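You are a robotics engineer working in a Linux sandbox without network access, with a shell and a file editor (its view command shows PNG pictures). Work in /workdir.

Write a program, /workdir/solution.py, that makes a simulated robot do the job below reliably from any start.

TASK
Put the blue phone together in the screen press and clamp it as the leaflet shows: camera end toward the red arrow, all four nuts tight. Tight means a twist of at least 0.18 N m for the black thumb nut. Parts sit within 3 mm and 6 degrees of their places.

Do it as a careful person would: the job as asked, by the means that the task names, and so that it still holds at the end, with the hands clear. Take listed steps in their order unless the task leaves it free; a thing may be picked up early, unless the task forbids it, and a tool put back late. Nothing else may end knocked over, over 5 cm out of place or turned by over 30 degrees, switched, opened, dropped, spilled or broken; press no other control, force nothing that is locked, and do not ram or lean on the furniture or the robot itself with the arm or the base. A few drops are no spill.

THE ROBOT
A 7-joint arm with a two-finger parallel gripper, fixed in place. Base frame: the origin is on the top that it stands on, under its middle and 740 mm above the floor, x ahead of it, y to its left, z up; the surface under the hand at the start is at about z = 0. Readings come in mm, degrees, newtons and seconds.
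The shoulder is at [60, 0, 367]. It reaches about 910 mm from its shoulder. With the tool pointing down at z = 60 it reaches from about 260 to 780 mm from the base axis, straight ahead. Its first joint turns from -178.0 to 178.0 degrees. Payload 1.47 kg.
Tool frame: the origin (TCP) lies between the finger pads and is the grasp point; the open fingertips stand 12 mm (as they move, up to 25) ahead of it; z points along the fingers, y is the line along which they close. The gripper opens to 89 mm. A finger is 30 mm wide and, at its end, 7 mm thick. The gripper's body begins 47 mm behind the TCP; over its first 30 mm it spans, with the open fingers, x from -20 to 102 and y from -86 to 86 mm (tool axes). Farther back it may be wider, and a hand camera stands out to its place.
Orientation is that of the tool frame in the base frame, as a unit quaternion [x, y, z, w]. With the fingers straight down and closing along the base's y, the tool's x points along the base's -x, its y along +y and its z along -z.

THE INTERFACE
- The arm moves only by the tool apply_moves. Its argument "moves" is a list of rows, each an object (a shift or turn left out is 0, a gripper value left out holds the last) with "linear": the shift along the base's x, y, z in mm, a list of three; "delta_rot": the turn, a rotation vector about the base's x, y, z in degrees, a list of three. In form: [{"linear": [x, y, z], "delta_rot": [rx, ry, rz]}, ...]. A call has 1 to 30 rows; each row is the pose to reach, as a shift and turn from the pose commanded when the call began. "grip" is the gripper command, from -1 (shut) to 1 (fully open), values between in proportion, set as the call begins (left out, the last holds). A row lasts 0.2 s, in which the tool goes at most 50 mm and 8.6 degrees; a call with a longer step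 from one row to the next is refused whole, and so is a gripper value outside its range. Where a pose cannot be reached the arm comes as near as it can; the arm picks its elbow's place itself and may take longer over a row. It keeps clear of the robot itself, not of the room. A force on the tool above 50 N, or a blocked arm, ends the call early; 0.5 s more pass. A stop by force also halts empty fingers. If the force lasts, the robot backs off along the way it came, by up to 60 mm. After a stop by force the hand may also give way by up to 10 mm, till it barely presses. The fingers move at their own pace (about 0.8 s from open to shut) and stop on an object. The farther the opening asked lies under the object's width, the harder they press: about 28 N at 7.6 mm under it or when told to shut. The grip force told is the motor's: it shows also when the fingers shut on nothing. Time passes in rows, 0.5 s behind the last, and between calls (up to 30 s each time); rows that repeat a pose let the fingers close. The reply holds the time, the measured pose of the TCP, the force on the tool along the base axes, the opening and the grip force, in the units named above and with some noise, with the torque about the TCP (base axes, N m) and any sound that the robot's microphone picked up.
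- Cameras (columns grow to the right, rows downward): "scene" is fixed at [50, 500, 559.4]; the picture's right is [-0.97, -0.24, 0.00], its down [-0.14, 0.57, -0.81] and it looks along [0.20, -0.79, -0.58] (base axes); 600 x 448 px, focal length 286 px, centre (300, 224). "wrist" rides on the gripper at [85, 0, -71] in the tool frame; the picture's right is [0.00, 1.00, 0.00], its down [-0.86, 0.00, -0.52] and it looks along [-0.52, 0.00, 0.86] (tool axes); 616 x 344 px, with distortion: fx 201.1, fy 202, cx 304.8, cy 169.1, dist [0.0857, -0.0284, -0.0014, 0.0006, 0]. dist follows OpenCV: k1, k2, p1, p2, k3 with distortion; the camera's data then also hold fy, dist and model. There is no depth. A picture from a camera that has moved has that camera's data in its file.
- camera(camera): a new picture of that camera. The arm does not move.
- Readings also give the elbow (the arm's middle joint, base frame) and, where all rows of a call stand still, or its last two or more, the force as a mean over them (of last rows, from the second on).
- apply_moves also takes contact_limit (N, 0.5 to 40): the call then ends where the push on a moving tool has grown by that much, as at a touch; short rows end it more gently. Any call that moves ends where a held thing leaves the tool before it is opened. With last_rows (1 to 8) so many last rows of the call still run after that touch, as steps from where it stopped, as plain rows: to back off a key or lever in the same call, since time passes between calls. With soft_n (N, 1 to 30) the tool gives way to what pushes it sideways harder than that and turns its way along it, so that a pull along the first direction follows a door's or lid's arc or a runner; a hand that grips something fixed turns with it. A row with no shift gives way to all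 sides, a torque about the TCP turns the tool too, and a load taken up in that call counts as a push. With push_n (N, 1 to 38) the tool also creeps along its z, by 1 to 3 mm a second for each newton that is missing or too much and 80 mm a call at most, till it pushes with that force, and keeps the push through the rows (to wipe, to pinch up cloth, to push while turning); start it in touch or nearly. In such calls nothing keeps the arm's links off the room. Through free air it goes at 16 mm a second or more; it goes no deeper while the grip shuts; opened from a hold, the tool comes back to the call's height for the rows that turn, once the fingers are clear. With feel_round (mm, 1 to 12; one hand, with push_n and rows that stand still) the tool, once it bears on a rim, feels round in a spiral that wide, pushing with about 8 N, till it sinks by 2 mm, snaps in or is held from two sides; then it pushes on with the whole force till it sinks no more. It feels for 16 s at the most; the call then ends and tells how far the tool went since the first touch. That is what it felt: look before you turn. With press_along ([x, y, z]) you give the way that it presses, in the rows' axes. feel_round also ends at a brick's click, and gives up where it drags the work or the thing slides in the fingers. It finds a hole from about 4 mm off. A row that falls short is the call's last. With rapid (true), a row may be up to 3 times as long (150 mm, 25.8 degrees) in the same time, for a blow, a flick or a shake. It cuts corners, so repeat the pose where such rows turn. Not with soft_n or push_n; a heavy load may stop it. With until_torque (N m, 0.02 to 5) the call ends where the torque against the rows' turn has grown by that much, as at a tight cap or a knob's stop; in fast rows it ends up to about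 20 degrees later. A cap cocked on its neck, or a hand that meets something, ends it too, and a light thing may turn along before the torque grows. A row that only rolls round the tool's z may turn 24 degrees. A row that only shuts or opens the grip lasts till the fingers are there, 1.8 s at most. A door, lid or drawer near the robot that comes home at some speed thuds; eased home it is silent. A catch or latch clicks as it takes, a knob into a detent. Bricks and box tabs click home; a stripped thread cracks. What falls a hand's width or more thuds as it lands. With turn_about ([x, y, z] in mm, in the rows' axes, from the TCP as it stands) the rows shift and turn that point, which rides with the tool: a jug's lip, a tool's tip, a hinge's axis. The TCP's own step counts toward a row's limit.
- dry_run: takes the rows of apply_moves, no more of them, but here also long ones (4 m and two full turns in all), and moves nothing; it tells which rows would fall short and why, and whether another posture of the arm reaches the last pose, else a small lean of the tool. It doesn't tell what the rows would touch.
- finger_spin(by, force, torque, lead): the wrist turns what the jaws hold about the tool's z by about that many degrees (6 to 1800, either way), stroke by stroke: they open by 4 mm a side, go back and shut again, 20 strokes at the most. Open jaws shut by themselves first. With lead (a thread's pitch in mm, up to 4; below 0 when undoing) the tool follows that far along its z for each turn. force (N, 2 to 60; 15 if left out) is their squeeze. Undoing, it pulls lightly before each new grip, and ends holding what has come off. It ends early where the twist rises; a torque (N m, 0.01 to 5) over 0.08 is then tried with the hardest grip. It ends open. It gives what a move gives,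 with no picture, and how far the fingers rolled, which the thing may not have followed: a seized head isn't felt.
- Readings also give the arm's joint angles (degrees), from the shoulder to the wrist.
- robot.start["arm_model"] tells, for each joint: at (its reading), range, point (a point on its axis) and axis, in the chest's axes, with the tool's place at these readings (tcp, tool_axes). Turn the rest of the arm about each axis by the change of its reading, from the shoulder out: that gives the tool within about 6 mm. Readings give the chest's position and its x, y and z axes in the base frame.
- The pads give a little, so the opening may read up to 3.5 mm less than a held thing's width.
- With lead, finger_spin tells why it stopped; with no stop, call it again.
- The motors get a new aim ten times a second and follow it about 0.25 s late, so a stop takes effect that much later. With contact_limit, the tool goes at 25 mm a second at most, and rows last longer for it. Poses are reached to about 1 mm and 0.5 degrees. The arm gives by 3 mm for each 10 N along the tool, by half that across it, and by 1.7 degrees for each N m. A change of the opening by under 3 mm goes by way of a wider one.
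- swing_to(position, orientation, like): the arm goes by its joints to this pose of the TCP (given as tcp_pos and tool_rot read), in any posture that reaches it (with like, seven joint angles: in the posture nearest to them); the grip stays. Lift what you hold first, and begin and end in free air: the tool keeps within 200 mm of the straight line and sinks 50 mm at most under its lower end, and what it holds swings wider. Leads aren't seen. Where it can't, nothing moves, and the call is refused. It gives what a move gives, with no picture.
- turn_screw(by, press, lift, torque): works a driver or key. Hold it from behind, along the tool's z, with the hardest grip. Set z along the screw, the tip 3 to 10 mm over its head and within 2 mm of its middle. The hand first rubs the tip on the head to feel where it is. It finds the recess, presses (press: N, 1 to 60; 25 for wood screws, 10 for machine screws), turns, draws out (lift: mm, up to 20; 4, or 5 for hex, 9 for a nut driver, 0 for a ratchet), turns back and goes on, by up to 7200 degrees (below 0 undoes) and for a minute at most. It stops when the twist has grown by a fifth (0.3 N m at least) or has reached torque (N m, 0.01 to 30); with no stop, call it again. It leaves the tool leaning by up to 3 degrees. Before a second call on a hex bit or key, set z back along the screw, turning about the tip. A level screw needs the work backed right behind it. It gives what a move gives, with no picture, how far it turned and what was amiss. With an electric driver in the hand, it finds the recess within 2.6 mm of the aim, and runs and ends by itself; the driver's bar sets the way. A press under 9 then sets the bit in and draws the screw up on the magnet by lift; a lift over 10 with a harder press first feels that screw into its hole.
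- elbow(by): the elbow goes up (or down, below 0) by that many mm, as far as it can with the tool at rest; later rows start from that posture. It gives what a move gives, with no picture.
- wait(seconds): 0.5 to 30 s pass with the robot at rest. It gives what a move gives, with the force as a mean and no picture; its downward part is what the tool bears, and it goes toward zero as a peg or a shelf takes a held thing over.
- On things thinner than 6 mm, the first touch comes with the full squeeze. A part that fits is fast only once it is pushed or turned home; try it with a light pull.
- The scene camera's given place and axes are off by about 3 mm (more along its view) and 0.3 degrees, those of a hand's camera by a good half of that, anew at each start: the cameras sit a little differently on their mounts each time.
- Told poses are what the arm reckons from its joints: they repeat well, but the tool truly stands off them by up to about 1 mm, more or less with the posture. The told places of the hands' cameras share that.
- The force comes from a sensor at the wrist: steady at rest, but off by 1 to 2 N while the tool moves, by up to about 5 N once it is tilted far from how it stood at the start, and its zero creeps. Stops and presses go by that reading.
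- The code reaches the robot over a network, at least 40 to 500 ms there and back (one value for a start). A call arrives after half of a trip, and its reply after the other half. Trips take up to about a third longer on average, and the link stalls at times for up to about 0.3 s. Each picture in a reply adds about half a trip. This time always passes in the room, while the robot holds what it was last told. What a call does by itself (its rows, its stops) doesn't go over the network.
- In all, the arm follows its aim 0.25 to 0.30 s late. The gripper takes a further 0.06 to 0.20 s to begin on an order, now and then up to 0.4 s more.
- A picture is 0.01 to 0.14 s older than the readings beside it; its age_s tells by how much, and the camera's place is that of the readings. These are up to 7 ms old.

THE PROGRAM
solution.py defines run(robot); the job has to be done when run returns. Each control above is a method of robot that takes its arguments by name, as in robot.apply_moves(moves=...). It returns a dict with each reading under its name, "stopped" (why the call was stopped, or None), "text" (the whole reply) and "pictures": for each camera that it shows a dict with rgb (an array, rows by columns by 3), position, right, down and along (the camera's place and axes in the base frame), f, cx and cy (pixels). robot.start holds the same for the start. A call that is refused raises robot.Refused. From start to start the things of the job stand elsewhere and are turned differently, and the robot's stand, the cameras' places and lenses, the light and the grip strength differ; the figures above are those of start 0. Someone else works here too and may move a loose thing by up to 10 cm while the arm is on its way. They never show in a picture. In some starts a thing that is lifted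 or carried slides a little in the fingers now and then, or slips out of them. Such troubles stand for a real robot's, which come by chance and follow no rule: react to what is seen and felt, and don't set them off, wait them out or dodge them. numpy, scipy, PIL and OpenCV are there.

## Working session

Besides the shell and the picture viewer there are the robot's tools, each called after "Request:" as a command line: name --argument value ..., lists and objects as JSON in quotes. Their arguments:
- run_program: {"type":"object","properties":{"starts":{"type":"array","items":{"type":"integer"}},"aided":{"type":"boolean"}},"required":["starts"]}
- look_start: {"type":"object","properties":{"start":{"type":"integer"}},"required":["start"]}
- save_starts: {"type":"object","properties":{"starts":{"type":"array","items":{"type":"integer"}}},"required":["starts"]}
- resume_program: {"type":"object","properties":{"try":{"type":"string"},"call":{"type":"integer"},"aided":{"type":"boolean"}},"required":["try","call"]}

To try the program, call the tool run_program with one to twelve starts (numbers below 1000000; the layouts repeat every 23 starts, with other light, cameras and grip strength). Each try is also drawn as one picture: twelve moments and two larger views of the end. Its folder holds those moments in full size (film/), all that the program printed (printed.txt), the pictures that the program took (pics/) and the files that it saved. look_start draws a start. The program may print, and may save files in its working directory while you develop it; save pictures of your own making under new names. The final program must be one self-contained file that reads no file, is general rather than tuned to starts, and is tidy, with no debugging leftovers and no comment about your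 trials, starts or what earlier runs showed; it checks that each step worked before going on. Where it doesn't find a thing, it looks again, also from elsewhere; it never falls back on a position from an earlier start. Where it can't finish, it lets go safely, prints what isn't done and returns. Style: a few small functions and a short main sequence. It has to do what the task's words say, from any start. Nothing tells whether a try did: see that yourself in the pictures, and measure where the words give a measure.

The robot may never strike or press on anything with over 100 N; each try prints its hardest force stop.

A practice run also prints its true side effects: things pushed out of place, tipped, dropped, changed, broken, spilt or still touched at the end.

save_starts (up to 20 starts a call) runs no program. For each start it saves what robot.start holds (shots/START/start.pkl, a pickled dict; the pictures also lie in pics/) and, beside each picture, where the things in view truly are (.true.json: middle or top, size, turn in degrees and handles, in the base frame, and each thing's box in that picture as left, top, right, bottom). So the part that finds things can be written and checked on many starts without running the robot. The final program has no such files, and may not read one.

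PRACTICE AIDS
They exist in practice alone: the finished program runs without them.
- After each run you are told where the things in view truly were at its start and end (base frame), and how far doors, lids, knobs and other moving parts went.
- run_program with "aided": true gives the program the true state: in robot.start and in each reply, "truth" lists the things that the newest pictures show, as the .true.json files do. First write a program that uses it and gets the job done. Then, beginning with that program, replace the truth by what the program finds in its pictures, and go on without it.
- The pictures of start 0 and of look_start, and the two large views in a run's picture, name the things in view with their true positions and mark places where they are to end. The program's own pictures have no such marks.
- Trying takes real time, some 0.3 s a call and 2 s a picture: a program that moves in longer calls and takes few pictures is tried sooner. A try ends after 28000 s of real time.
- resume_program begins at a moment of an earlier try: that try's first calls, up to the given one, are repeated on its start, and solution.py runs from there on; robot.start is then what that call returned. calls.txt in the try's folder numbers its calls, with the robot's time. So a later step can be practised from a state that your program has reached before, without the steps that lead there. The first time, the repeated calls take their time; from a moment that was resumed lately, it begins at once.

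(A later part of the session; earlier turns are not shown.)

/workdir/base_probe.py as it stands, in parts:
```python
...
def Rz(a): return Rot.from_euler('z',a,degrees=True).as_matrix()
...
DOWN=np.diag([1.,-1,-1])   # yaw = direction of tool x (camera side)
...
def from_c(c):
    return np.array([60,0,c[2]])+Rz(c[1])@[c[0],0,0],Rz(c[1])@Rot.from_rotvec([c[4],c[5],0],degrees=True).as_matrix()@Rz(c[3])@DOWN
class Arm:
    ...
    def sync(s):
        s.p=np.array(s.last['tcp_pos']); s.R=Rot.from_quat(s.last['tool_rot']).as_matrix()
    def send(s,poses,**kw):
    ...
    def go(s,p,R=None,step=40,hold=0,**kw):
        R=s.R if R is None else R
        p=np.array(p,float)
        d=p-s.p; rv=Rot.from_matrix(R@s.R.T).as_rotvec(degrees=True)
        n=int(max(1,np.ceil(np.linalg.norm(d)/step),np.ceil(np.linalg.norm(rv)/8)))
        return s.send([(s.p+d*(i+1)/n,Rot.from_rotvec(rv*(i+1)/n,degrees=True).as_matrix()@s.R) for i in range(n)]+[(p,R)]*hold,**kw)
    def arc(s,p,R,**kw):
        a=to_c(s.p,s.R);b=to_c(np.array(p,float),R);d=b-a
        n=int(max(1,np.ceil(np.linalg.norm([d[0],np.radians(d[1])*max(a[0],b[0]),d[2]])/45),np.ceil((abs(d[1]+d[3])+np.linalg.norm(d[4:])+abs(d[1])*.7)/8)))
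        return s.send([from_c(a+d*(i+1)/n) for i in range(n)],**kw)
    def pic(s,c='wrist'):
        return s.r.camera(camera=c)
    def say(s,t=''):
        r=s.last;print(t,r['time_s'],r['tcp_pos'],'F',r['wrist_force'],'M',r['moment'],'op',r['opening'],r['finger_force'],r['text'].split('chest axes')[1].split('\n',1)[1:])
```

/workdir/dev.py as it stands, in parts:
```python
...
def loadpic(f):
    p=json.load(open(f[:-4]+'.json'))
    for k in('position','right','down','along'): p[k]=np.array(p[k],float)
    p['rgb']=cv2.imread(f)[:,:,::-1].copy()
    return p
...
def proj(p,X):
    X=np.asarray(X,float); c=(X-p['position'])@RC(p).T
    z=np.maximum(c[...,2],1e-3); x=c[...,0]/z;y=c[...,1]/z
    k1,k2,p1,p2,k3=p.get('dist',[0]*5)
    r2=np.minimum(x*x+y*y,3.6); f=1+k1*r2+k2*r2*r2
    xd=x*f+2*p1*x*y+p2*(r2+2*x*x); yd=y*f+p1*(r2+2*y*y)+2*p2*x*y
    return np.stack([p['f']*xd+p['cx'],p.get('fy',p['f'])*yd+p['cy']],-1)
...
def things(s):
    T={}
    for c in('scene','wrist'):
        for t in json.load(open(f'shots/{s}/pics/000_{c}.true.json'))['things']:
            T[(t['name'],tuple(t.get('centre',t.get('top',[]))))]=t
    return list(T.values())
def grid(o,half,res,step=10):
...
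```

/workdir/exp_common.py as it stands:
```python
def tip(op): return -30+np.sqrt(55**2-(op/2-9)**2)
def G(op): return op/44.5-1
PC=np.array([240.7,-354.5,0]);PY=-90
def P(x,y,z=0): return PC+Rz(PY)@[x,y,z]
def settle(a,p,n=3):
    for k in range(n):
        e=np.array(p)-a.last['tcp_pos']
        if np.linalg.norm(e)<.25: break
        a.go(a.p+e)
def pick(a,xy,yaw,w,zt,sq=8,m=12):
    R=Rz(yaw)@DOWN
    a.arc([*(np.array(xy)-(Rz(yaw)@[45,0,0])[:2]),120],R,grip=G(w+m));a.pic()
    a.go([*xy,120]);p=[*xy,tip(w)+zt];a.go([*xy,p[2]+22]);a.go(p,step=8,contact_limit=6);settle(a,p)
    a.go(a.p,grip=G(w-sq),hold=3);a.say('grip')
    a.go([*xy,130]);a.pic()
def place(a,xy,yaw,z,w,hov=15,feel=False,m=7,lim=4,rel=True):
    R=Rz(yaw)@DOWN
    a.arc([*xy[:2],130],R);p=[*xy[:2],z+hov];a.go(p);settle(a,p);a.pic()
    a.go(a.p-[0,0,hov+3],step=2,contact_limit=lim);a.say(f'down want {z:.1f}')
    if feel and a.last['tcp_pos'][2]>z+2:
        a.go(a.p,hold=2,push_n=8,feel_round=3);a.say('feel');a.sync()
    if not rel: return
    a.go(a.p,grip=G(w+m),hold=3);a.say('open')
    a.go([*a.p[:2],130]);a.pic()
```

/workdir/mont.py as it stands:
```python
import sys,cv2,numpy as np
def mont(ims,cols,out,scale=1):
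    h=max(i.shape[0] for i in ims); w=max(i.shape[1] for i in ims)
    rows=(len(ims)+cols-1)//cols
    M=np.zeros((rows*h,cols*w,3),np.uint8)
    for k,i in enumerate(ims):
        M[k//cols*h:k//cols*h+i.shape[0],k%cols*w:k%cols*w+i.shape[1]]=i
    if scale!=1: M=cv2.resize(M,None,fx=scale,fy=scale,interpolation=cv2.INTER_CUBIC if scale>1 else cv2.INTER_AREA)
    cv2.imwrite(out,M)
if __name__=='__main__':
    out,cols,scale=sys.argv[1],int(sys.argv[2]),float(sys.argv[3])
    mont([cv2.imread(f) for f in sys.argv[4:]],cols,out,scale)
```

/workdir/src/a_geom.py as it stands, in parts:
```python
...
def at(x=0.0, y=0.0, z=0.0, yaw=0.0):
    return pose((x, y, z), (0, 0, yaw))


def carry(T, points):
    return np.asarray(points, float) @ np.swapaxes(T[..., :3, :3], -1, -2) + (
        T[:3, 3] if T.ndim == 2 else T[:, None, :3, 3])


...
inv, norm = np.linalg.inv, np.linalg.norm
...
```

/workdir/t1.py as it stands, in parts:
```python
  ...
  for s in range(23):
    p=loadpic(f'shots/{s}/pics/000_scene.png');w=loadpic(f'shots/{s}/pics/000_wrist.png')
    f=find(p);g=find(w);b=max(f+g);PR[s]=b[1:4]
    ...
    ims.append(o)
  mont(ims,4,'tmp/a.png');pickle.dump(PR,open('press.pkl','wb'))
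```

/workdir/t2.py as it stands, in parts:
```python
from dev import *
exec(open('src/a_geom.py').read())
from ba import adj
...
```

View /workdir/tmp/b.png

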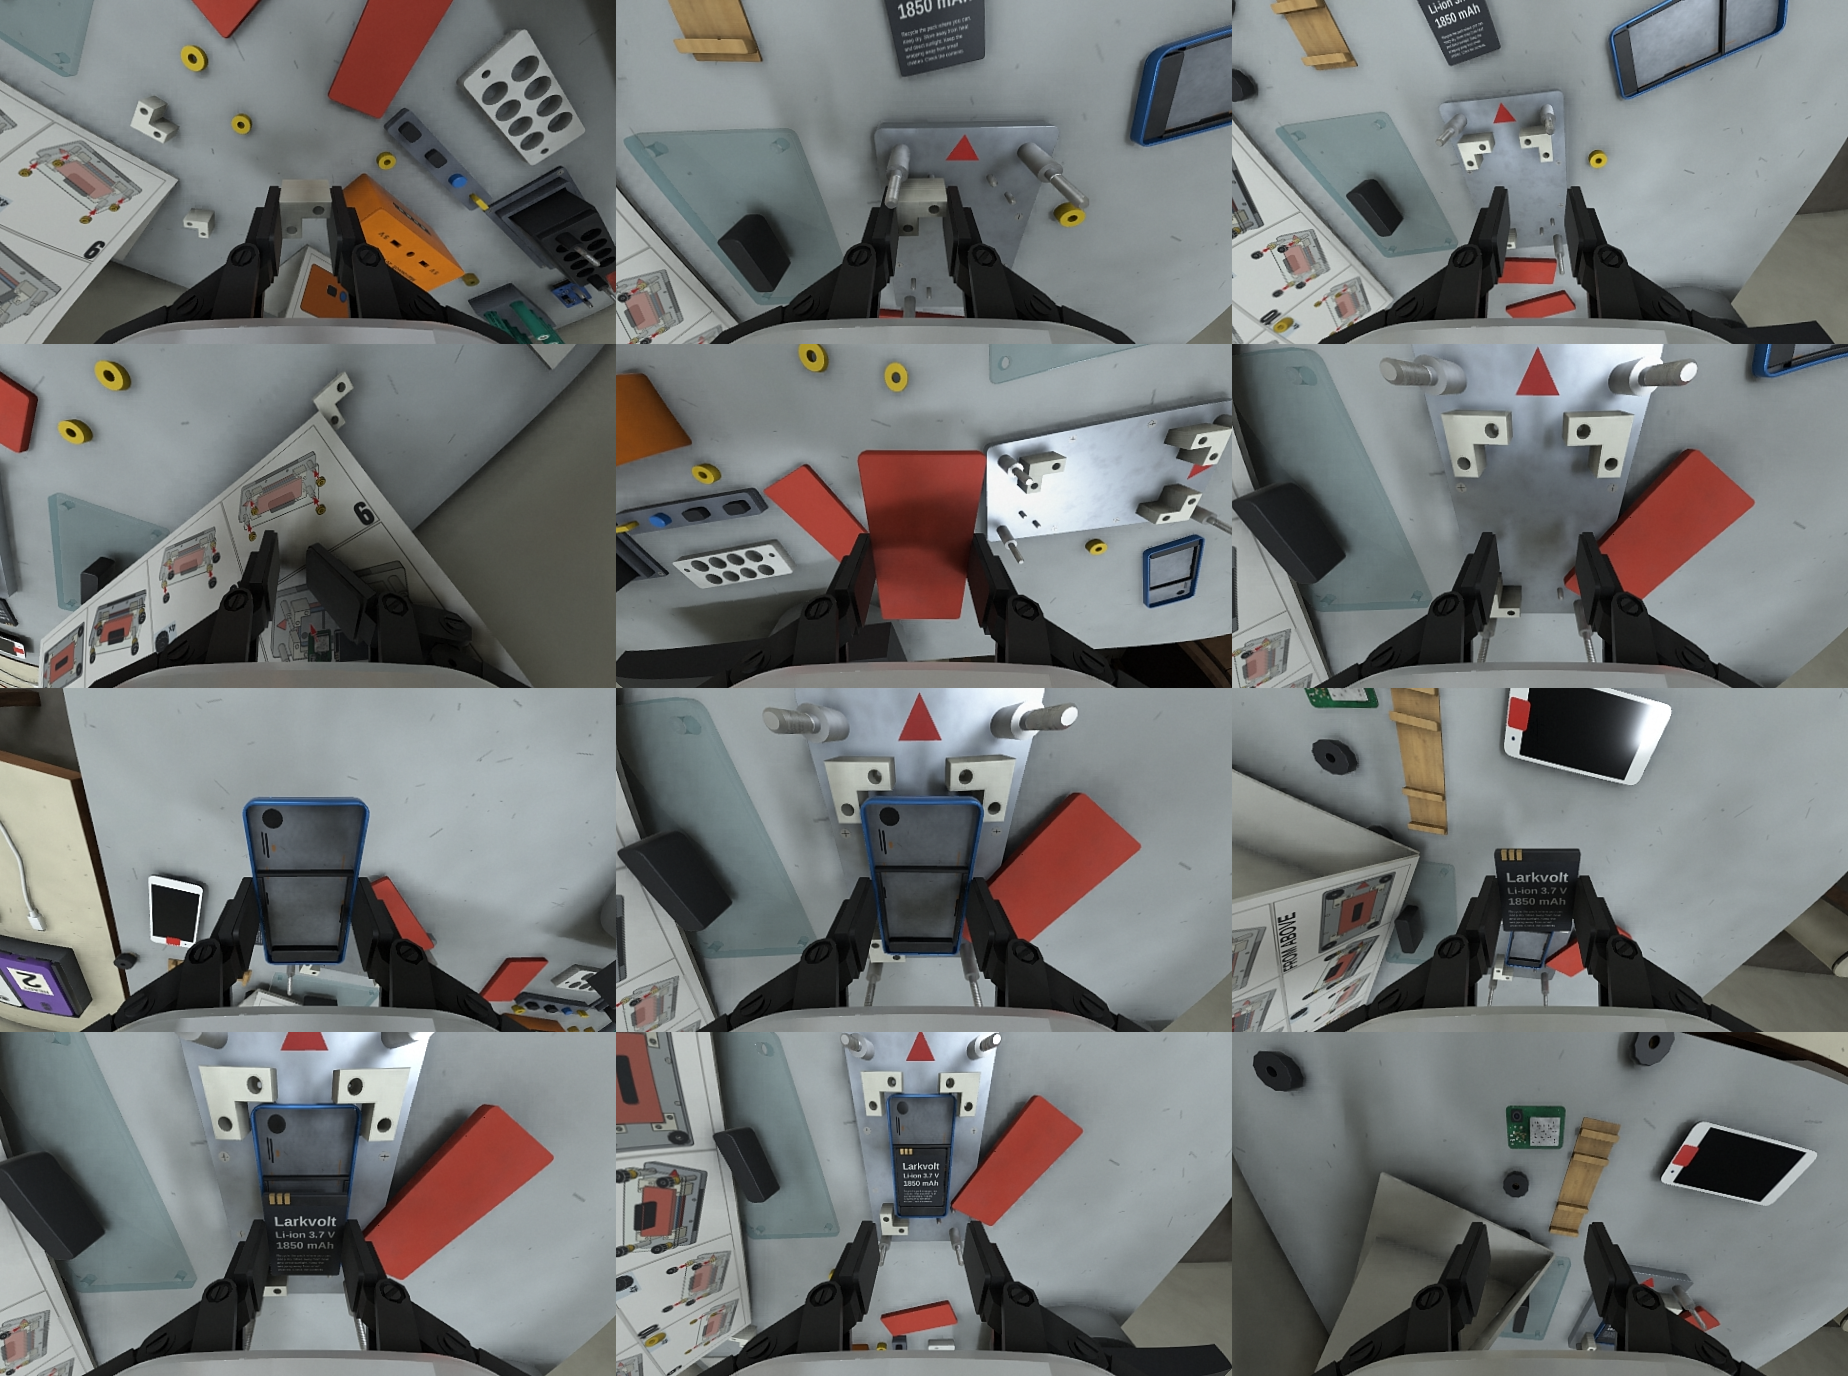

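```bash
cd /workdir
cat base_probe.py exp_common.py > solution.py; cat >> solution.py <<'E'
import time
def run(robot):
    a=Arm(robot)
    a.arc([300,-200,120],Rz(-40)@DOWN)
    def dry(c):
        p,R=from_c(c);t=time.time()
        r=robot.dry_run(moves=[dict(linear=list(p-a.p),delta_rot=list(Rot.from_matrix(R@a.R.T).as_rotvec(degrees=True)))])
        print(c,round(time.time()-t,2),list(r.keys()) if c[0]==300 else '',r['text'][:330])
    for c in ([300,-30,22,0,0,0],[170,-30,22,0,0,0],[150,-30,22,0,0,0],[150,0,22,0,0,0],[130,10,22,0,0,15],[190,-30,60,0,0,0],[190,-30,100,0,0,0],[725,-30,22,0,0,0],[715,-30,22,0,0,0],[810,-30,25,0,0,-30]): dry(c)
    pick(a,(240,-606),-2,57,5,m=10);place(a,P(0,-130),-90,tip(57)+1,57,hov=10)
    pick(a,(397,-354),-88,18,14);place(a,P(0,0),-90,tip(18)+14+38.5,18,hov=30,feel=True)
    pick(a,(383,-126),-50,18,1.5);place(a,P(86,40),-90,tip(18)+1.5+44.5,18,hov=24,feel=True)
    pick(a,(361,-184),-50,18,1.5);place(a,P(-86,-40),-90,tip(18)+1.5+44.5,18,hov=24,feel=True)
    pick(a,(458,-488),-180,26,3);place(a,P(86,40),-90,tip(26)+3+58,26,hov=10,rel=False)
    a.pic()
    for k in range(4):
        a.last=robot.finger_spin(by=1800,lead=1.0,torque=0.25);a.say('spin');print(a.last['joint angles'],a.last['stopped'],[k for k in a.last if k not in robot.start])
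    a.sync();a.go(a.p+[0,0,50]);r=a.pic();print([t for t in r['truth'] if t['centre'][2]>30])
E
```

```text
(no output)
```

Request:
run_program --starts '[11]' --aided true

```text
start 11: the program ran to its end; ended at 319 s after 116 calls; force stops 0; side effects: none; picture: runs/009_start11/film.png
truly, at the start (base frame, mm): cream corner block middle [356.0, -68.0, 11.0], turned -139.0 degrees; cream corner block middle [428.0, -185.0, 11.0], turned -86.0 degrees; cream corner block middle [528.0, -96.0, 11.0], turned 120.0 degrees; cream corner block middle [91.0, -209.0, 11.0], turned -121.0 degrees; red press pad middle [268.0, -189.0, 4.0], turned -10.0 degrees; red press pad middle [243.0, -72.0, 4.0], turned 19.0 degrees; blue phone body middle [82.0, -484.0, 4.0], turned -162.0 degrees; small main board middle [426.0, -602.0, 3.0], turned -78.0 degrees; slim black battery middle [261.0, -518.0, 2.0], turned -79.0 degrees; white touch screen middle [240.0, -606.0, 10.0], turned -2.0 degrees; clear press plate middle [397.0, -354.0, 16.0], turned -88.0 degrees; yellow buffer middle [149.0, -380.0, 5.0], turned 36.0 degrees; yellow buffer middle [315.0, 17.0, 5.0], turned 91.0 degrees; yellow buffer middle [383.0, -126.0, 5.0], turned -124.0 degrees; yellow buffer middle [361.0, -184.0, 5.0], turned 13.0 degrees; black thumb nut middle [458.0, -488.0, 7.0], turned -88.0 degrees
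truly, at the end (base frame, mm): cream corner block middle [356.0, -68.0, 11.0], turned -139.0 degrees; cream corner block middle [428.0, -185.0, 11.0], turned -86.0 degrees; cream corner block middle [528.0, -96.0, 11.0], turned 120.0 degrees; cream corner block middle [91.0, -209.0, 11.0], turned -121.0 degrees; red press pad middle [268.0, -189.0, 4.0], turned -10.0 degrees; red press pad middle [243.0, -72.0, 4.0], turned 19.0 degrees; blue phone body middle [82.0, -484.0, 4.0], turned -162.0 degrees; small main board middle [426.0, -602.0, 3.0], turned -78.0 degrees; slim black battery middle [261.0, -518.0, 2.0], turned -79.0 degrees; white touch screen middle [110.0, -356.0, 1.0], turned -90.0 degrees; clear press plate middle [240.0, -354.0, 54.0], turned -90.0 degrees; yellow buffer middle [149.0, -380.0, 5.0], turned 36.0 degrees; yellow buffer middle [315.0, 17.0, 5.0], turned 91.0 degrees; yellow buffer middle [281.0, -441.0, 51.0], turned -165.0 degrees; yellow buffer middle [200.0, -268.0, 51.0], turned -27.0 degrees; black thumb nut middle [280.0, -441.0, 62.0], turned -23.0 degrees
0, -440.7, 71.7] F [0.2, -0.3, 0.2] M [0.05, 0.03, -0.01] op 24.7 0.2 []
grip 101.8 [361.9, -184.2, 26.2] F [0.2, -0.1, 0.1] M [0.04, 0.02, 0.0] op 17.9 19.5 []
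down want 71.0 113.1 [200.5, -269.2, 72.5] F [0.2, -0.6, 1.1] M [0.09, 0.04, 0.01] op 17.9 19.4 ["stopped in row 14: the force on the tool changed by as much as was asked; the commanded pose now lies on the row's line, as far along as the tool got"]
open 115.0 [200.5, -269.2, 72.4] F [0.2, -0.6, -0.1] M [0.1, 0.03, 0.0] op 24.7 0.0 []
grip 128.3 [458.4, -487.5, 28.0] F [-0.1, -0.4, 0.1] M [0.06, -0.02, -0.01] op 25.8 22.4 []
down want 85.9 139.2 [281.2, -441.0, 89.6] F [0.1, -0.2, -0.1] M [0.09, 0.04, 0.0] op 25.8 22.0 ["stopped in row 5: the force on the tool changed by as much as was asked; the commanded pose now lies on the row's line, as far along as the tool got"]
spin 203.1 [280.7, -440.7, 87.4] F [0.0, -0.5, -0.1] M [0.07, 0.0, 0.0] op 38.8 0.0 ['fingers rolled: 1070.0\nstrokes: 7']
[-12.6, 44.9, -51.8, 119.2, 54.0, 43.5, 161.1] None ['mean force', 'fingers rolled', 'strokes']
spin 263.1 [280.9, -441.0, 84.8] F [0.0, -0.9, -0.1] M [0.14, -0.01, 0.0] op 38.8 0.1 ['fingers rolled: 900.0\nstrokes: 6']
[-12.0, 45.8, -52.3, 119.2, 55.5, 43.3, 160.7] None ['mean force', 'fingers rolled', 'strokes']
spin 305.5 [280.5, -440.3, 83.6] F [0.3, -0.5, -0.5] M [0.1, 0.04, 0.01] op 38.8 0.1 ['fingers rolled: 207.0\nstrokes: 5\nstopped: the twist at the wrist rose to the torque asked for']
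[-55.0, 29.4, -8.0, 123.1, 8.8, 27.9, -60.1] the twist at the wrist rose to the torque asked for ['mean force', 'fingers rolled', 'strokes']
spin 317.3 [280.8, -440.3, 83.5] F [0.1, -0.6, -0.2] M [0.09, 0.02, 0.0] op 38.8 0.0 ['fingers rolled: 1.0\nstrokes: 2\nstopped: the twist at the wrist rose to the torque asked for']
[-54.2, 29.5, -8.8, 123.1, 9.7, 27.9, -56.5] the twist at the wrist rose to the torque asked for ['mean force', 'fingers rolled', 'strokes']
[{'name': 'clear press plate', 'centre': [240.0, -354.0, 54.0], 'size': [194.0, 104.0, 32.0], 'yaw': -90.0, 'tilt': 0, 'foot_top_z': [38.0, 70.0]}, {'name': 'yellow buffer', 'centre': [281.0, -441.0, 51.0], 'size': [18.0, 18.0, 9.0], 'yaw': -165.0, 'tilt': 0, 'foot_top_z': [46.0, 55.0]}, {'name': 'yellow buffer', 'centre': [200.0, -268.0, 51.0], 'size': [18.0, 18.0, 9.0], 'yaw': -27.0, 'tilt': 0, 'foot_top_z': [46.0, 55.0]}, {'name': 'black thumb nut', 'centre': [280.0, -441.0, 62.0], 'size': [26.0, 26.0, 14.0], 'yaw': -23.0, 'tilt': 0, 'foot_top_z': [55.0, 69.0]}]
```

```bash
cd /workdir; head -24 runs/009_start11/printed.txt | cut -c1-380; python3 - <<'E'
from dev import *
fs=sorted(glob.glob('runs/009_start11/pics/*_wrist.png'))[1:]
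mont([cv2.imread(fs[k]) for k in (2,4,6,7,10,11,14,18,20)],3,'tmp/b.png')
E
```

```text
[300, -30, 22, 0, 0, 0] 0.16 ['stopped', 'text', 'every row is in reach', 'truth', 'pictures'] every row is in reach
[170, -30, 22, 0, 0, 0] 0.24  every row is in reach
[150, -30, 22, 0, 0, 0] 0.48  every row is in reach
[150, 0, 22, 0, 0, 0] 0.32  every row is in reach
[130, 10, 22, 0, 0, 15] 0.13  every row is in reach
[190, -30, 60, 0, 0, 0] 0.15  every row is in reach
[190, -30, 100, 0, 0, 0] 0.19  every row is in reach
[725, -30, 22, 0, 0, 0] 0.44  would fall short: row 1 (row 1: the arm is stretched; short by 8.0 mm and 0.0 degrees; no clear posture reaches the last pose from here; it does with the tool turned by [-7.0, -13.0, 0.0] degrees about the base axes)
[715, -30, 22, 0, 0, 0] 0.16  every row is in reach
[810, -30, 25, 0, 0, -30] 0.15  every row is in reach
grip 15.8 [240.0, -605.9, 26.6] F [0.2, -0.3, 0.1] M [0.06, 0.04, 0.0] op 56.6 22.1 []
down want 22.4 27.1 [111.1, -354.3, 21.5] F [0.2, -0.1, 0.6] M [0.05, 0.05, 0.0] op 56.6 22.3 ["stopped in row 7: the force on the tool changed by as much as was asked; the commanded pose now lies on the row's line, as far along as the tool got"]
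open 28.8 [111.0, -354.3, 21.5] F [0.1, -0.1, 0.1] M [0.03, 0.01, 0.0] op 63.8 0.0 []
grip 41.4 [396.8, -354.4, 39.3] F [0.2, -0.3, 0.2] M [-0.07, 0.01, -0.01] op 16.0 16.3 []
down want 77.5 52.8 [240.4, -354.5, 77.8] F [0.1, -0.2, -1.9] M [0.04, 0.01, 0.01] op 16.0 16.3 ["stopped in row 17: the force on the tool changed by as much as was asked; the commanded pose now lies on the row's line, as far along as the tool got"]
open 54.7 [240.4, -354.6, 77.8] F [0.1, -0.3, 0.1] M [0.06, 0.01, 0.0] op 24.7 0.1 []
grip 67.4 [382.9, -125.8, 26.9] F [-0.1, -0.5, 0.2] M [0.08, -0.02, -0.01] op 17.9 20.3 []
down want 71.0 77.0 [280.4, -440.5, 73.3] F [0.4, -0.1, 0.7] M [0.07, 0.04, 0.01] op 17.9 20.7 ["stopped in row 14: the force on the tool changed by as much as was asked; the commanded pose now lies on the row's line, as far along as the tool got"]
feel 87.2 [282.0, -440.7, 71.7] F [-0.5, -0.6, 0.4] M [0.03, 0.05, 0.0] op 17.9 20.8 ['stopped in row 3: it sank and bears again, or is held from two sides; the commanded pose is now the measured one']
open 89.3 [282.0, -440.7, 71.7] F [0.2, -0.3, 0.2] M [0.05, 0.03, -0.01] op 24.7 0.2 []
grip 101.8 [361.9, -184.2, 26.2] F [0.2, -0.1, 0.1] M [0.04, 0.02, 0.0] op 17.9 19.5 []
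down want 71.0 113.1 [200.5, -269.2, 72.5] F [0.2, -0.6, 1.1] M [0.09, 0.04, 0.01] op 17.9 19.4 ["stopped in row 14: the force on the tool changed by as much as was asked; the commanded pose now lies on the row's line, as far along as the tool got"]
open 115.0 [200.5, -269.2, 72.4] F [0.2, -0.6, -0.1] M [0.1, 0.03, 0.0] op 24.7 0.0 []
grip 128.3 [458.4, -487.5, 28.0] F [-0.1, -0.4, 0.1] M [0.06, -0.02, -0.01] op 25.8 22.4 []
```

View /workdir/tmp/b.png

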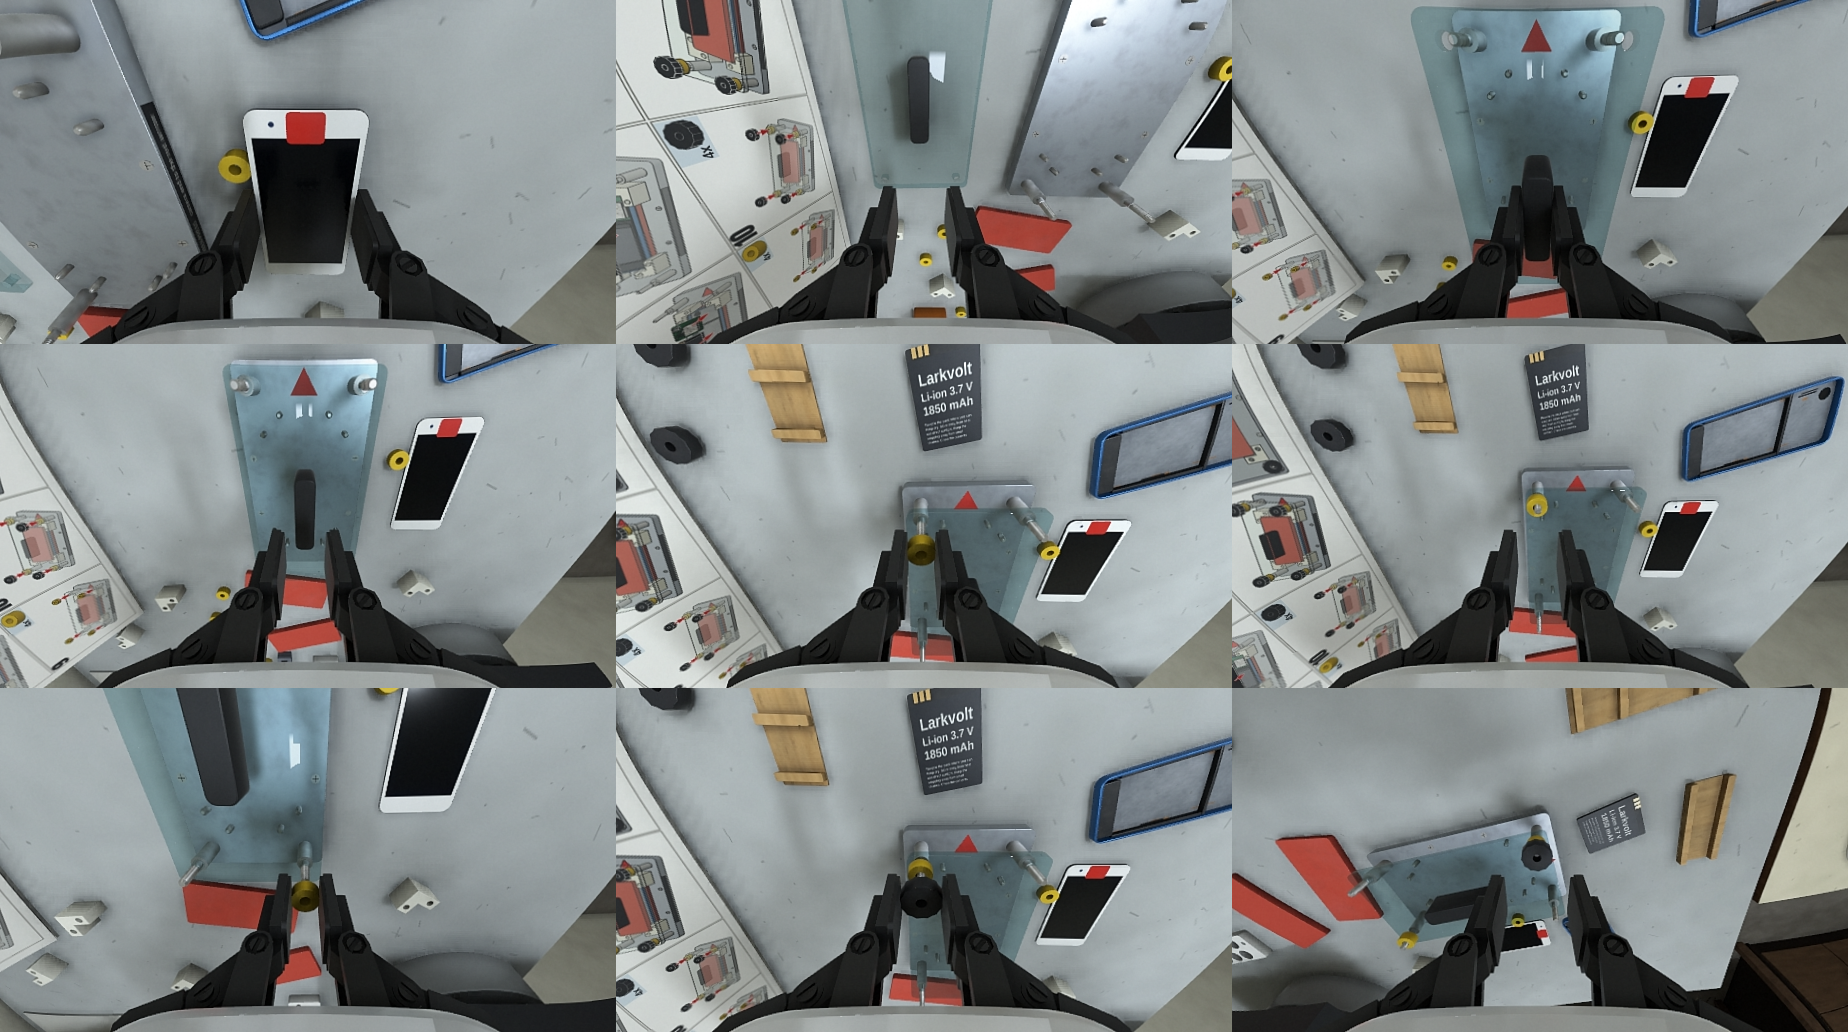

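```bash
cd /workdir
python3 - <<'E'
from dev import *
exec(open('src/a_geom.py').read())
PR=pickle.load(open('press.pkl','rb'))
spots={'pad':{'red':[(0,0,8),(40,10,8)]},'body':{'blue':[(0,28,7),(0,-28,7),(59.5,0,7),(-59.5,0,7)],'floor':[(-10,0,1),(38,-8,1)]},'board':{'green':[(14,-8,1.5)],'shield':[(-3,-7,3)]},'battery':{'bat':[(22,-8,5)],'battext':[(0,0,5)]},'screen':{'black':[(0,0,2.4)],'white':[(-53,0,2.4)],'tab':[(52,0,2.4)]},'plate':{'teal':[(70,0,8),(-70,0,8)],'handle':[(0,0,30)]},'buffer':{'yellow':[(6,0,9),(-6,0,9)]},'nut':{'nut':[(7,0,13)]},'block':{'cream':[(8,8,22)],'hole':[(-7,8,22)]}}
S={}
for s in list(range(28))+[46,47]:
  for c in('wrist',):
    p=loadpic(f'shots/{s}/pics/000_{c}.png');P=at(*PR[s%23][:2],0,PR[s%23][2])
    def get(X):
        u=np.round(proj(p,X)-.5).astype(int);ok=(u[:,0]>=0)&(u[:,0]<616)&(u[:,1]>=0)&(u[:,1]<200);u=u[ok];return np.log(p['rgb'][u[:,1],u[:,0]]+10.)
    g=get(carry(P,[(x,y,0) for x in range(-300,300,20) for y in range(-280,240,20)]))
    w=np.median(g,0);S.setdefault('W',[]).append(w[None]-5);S.setdefault('table',[]).append(g[::10]-w)
    S.setdefault('orange',[]).append(get(carry(P,[(-400,150,60)]))-w);S.setdefault('wood',[]).append(get(carry(P,[(210,130,3)]))-w);S.setdefault('desk',[]).append(get(carry(P,[(350,-50,0)]))-w);S.setdefault('press',[]).append(get(carry(P,[(0,0,12)]))-w)
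    for t in things(s):
        k=t['name'].split()[-1]
        if t['tilt'] or k not in spots: continue
        for n,q in spots[k].items(): S.setdefault(n,[]).append(get(carry(at(*t['centre'][:2],t['foot_top_z'][0],t['yaw']),q))-w)
for n,v in S.items():
    v=np.concatenate(v)
    if len(v): print(f'{n:8}{len(v):5}',*[np.percentile(f,[0,10,50,90,100]) for f in (v.mean(1),v[:,0]-v[:,1],v[:,1]-v[:,2])])
# hand model overlay
ims=[]
for s in (4,5,6,7,14,15,19,9,17):
    p=loadpic(f'shots/{s}/pics/000_scene.png');d=pickle.load(open(f'shots/{s}/start.pkl','rb'))
    H=np.eye(4);H[:3,:3]=Rot.from_quat(d['tool_rot']).as_matrix();H[:3,3]=d['tcp_pos']
    e=carry(inv(H),p['position']);ax=0 if abs(e[1])>abs(e[0]) else 1
    U,V=np.meshgrid(np.arange(-150,150,.8),np.arange(-340,40,.8));X=np.zeros(U.shape+(3,));X[...,ax]=U;X[...,2]=V
    m=proj(p,carry(H,X)).astype(np.float32);o=cv2.remap(p['rgb'][:,:,::-1].copy(),m[...,0],m[...,1],cv2.INTER_CUBIC)
    o=grid(o,(150,190),.8,50);cv2.putText(o,f'{s} ax{ax} {e.round()}',(5,470),0,.5,(0,0,255),1);ims.append(o)
mont(ims,5,'tmp/a.png')
E
```

```text
W          30 [-0.17 -0.01  0.14  0.29  0.45] [-0.05 -0.03  0.01  0.05  0.14] [-0.02 -0.01  0.04  0.08  0.1 ]
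table    1385 [-1.78 -0.46 -0.01  0.13  0.5 ] [-0.51 -0.07 -0.02  0.01  0.95] [-0.42 -0.03  0.    0.03  1.04]
orange      9 [-0.68 -0.65 -0.43 -0.37 -0.36] [0.51 0.53 0.55 0.57 0.58] [0.96 0.99 1.18 1.25 1.26]
wood       15 [-0.99 -0.66 -0.27 -0.17 -0.13] [-0.08  0.09  0.2   0.21  0.22] [0.19 0.24 0.36 0.39 0.39]
desk       11 [-0.07  0.1   0.18  0.23  0.23] [0.01 0.02 0.03 0.05 0.08] [0.05 0.11 0.12 0.12 0.12]
press      27 [-0.1  -0.05  0.17  0.29  0.49] [-0.1  -0.05 -0.03 -0.02 -0.01] [-0.07 -0.06 -0.04 -0.02 -0.01]
cream      92 [0.04 0.13 0.25 0.34 0.56] [-0.08 -0.01  0.01  0.02  0.05] [-0.03  0.03  0.05  0.06  0.08]
hole       93 [-1.42 -0.92 -0.14  0.19  0.35] [-0.05 -0.01  0.01  0.04  0.09] [0.02 0.04 0.06 0.13 0.26]
red        73 [-0.68 -0.62 -0.53 -0.43 -0.19] [0.76 0.83 0.86 0.88 0.9 ] [0.12 0.16 0.18 0.2  0.23]
blue       74 [-1.22 -0.75 -0.4  -0.02  0.05] [-0.59 -0.25 -0.13 -0.04 -0.  ] [-0.51 -0.26 -0.17 -0.05 -0.02]
floor      39 [-0.34 -0.2  -0.11  0.    0.11] [-0.11 -0.04 -0.03 -0.01 -0.  ] [-0.07 -0.06 -0.04 -0.03 -0.02]
bat         8 [-0.98 -0.97 -0.87 -0.55 -0.37] [-0.04 -0.03 -0.02 -0.    0.02] [-0.05 -0.05 -0.04 -0.01  0.01]
battext     8 [-0.91 -0.77 -0.65 -0.47 -0.22] [-0.07 -0.04 -0.02 -0.    0.01] [-0.05 -0.05 -0.03 -0.02 -0.01]
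black      11 [-1.7  -1.69 -1.56 -0.75 -0.7 ] [-0.05 -0.02  0.    0.03  0.04] [-0.14 -0.05  0.    0.04  0.05]
white      12 [0.12 0.29 0.36 0.41 0.64] [-0.11 -0.05 -0.    0.01  0.02] [-0.05 -0.04 -0.01  0.01  0.02]
tab         9 [-0.71 -0.71 -0.46 -0.31 -0.31] [0.75 0.78 1.   1.15 1.21] [0.03 0.04 0.09 0.12 0.12]
teal       47 [-0.25 -0.17 -0.11 -0.06  0.14] [-0.09 -0.09 -0.07 -0.05 -0.04] [-0.02 -0.    0.01  0.02  0.02]
handle     23 [-1.19 -1.12 -1.05 -0.86 -0.81] [-0.06 -0.03 -0.01  0.02  0.03] [-0.06 -0.03 -0.02  0.02  0.03]
yellow    168 [-1.53 -0.53 -0.19 -0.08  0.  ] [0.01 0.07 0.13 0.16 0.32] [0.2  0.42 0.87 1.16 2.39]
nut        11 [-1.12 -1.03 -0.85 -0.61 -0.46] [-0.05 -0.02 -0.    0.02  0.02] [-0.04 -0.03 -0.02  0.02  0.02]
green       6 [-0.92 -0.82 -0.3   0.15  0.23] [-0.38 -0.29 -0.08 -0.03  0.  ] [0.01 0.01 0.07 0.25 0.27]
shield      7 [-0.13 -0.12  0.04  0.15  0.18] [-0.01 -0.01  0.    0.02  0.02] [-0.    0.    0.01  0.02  0.02]
```

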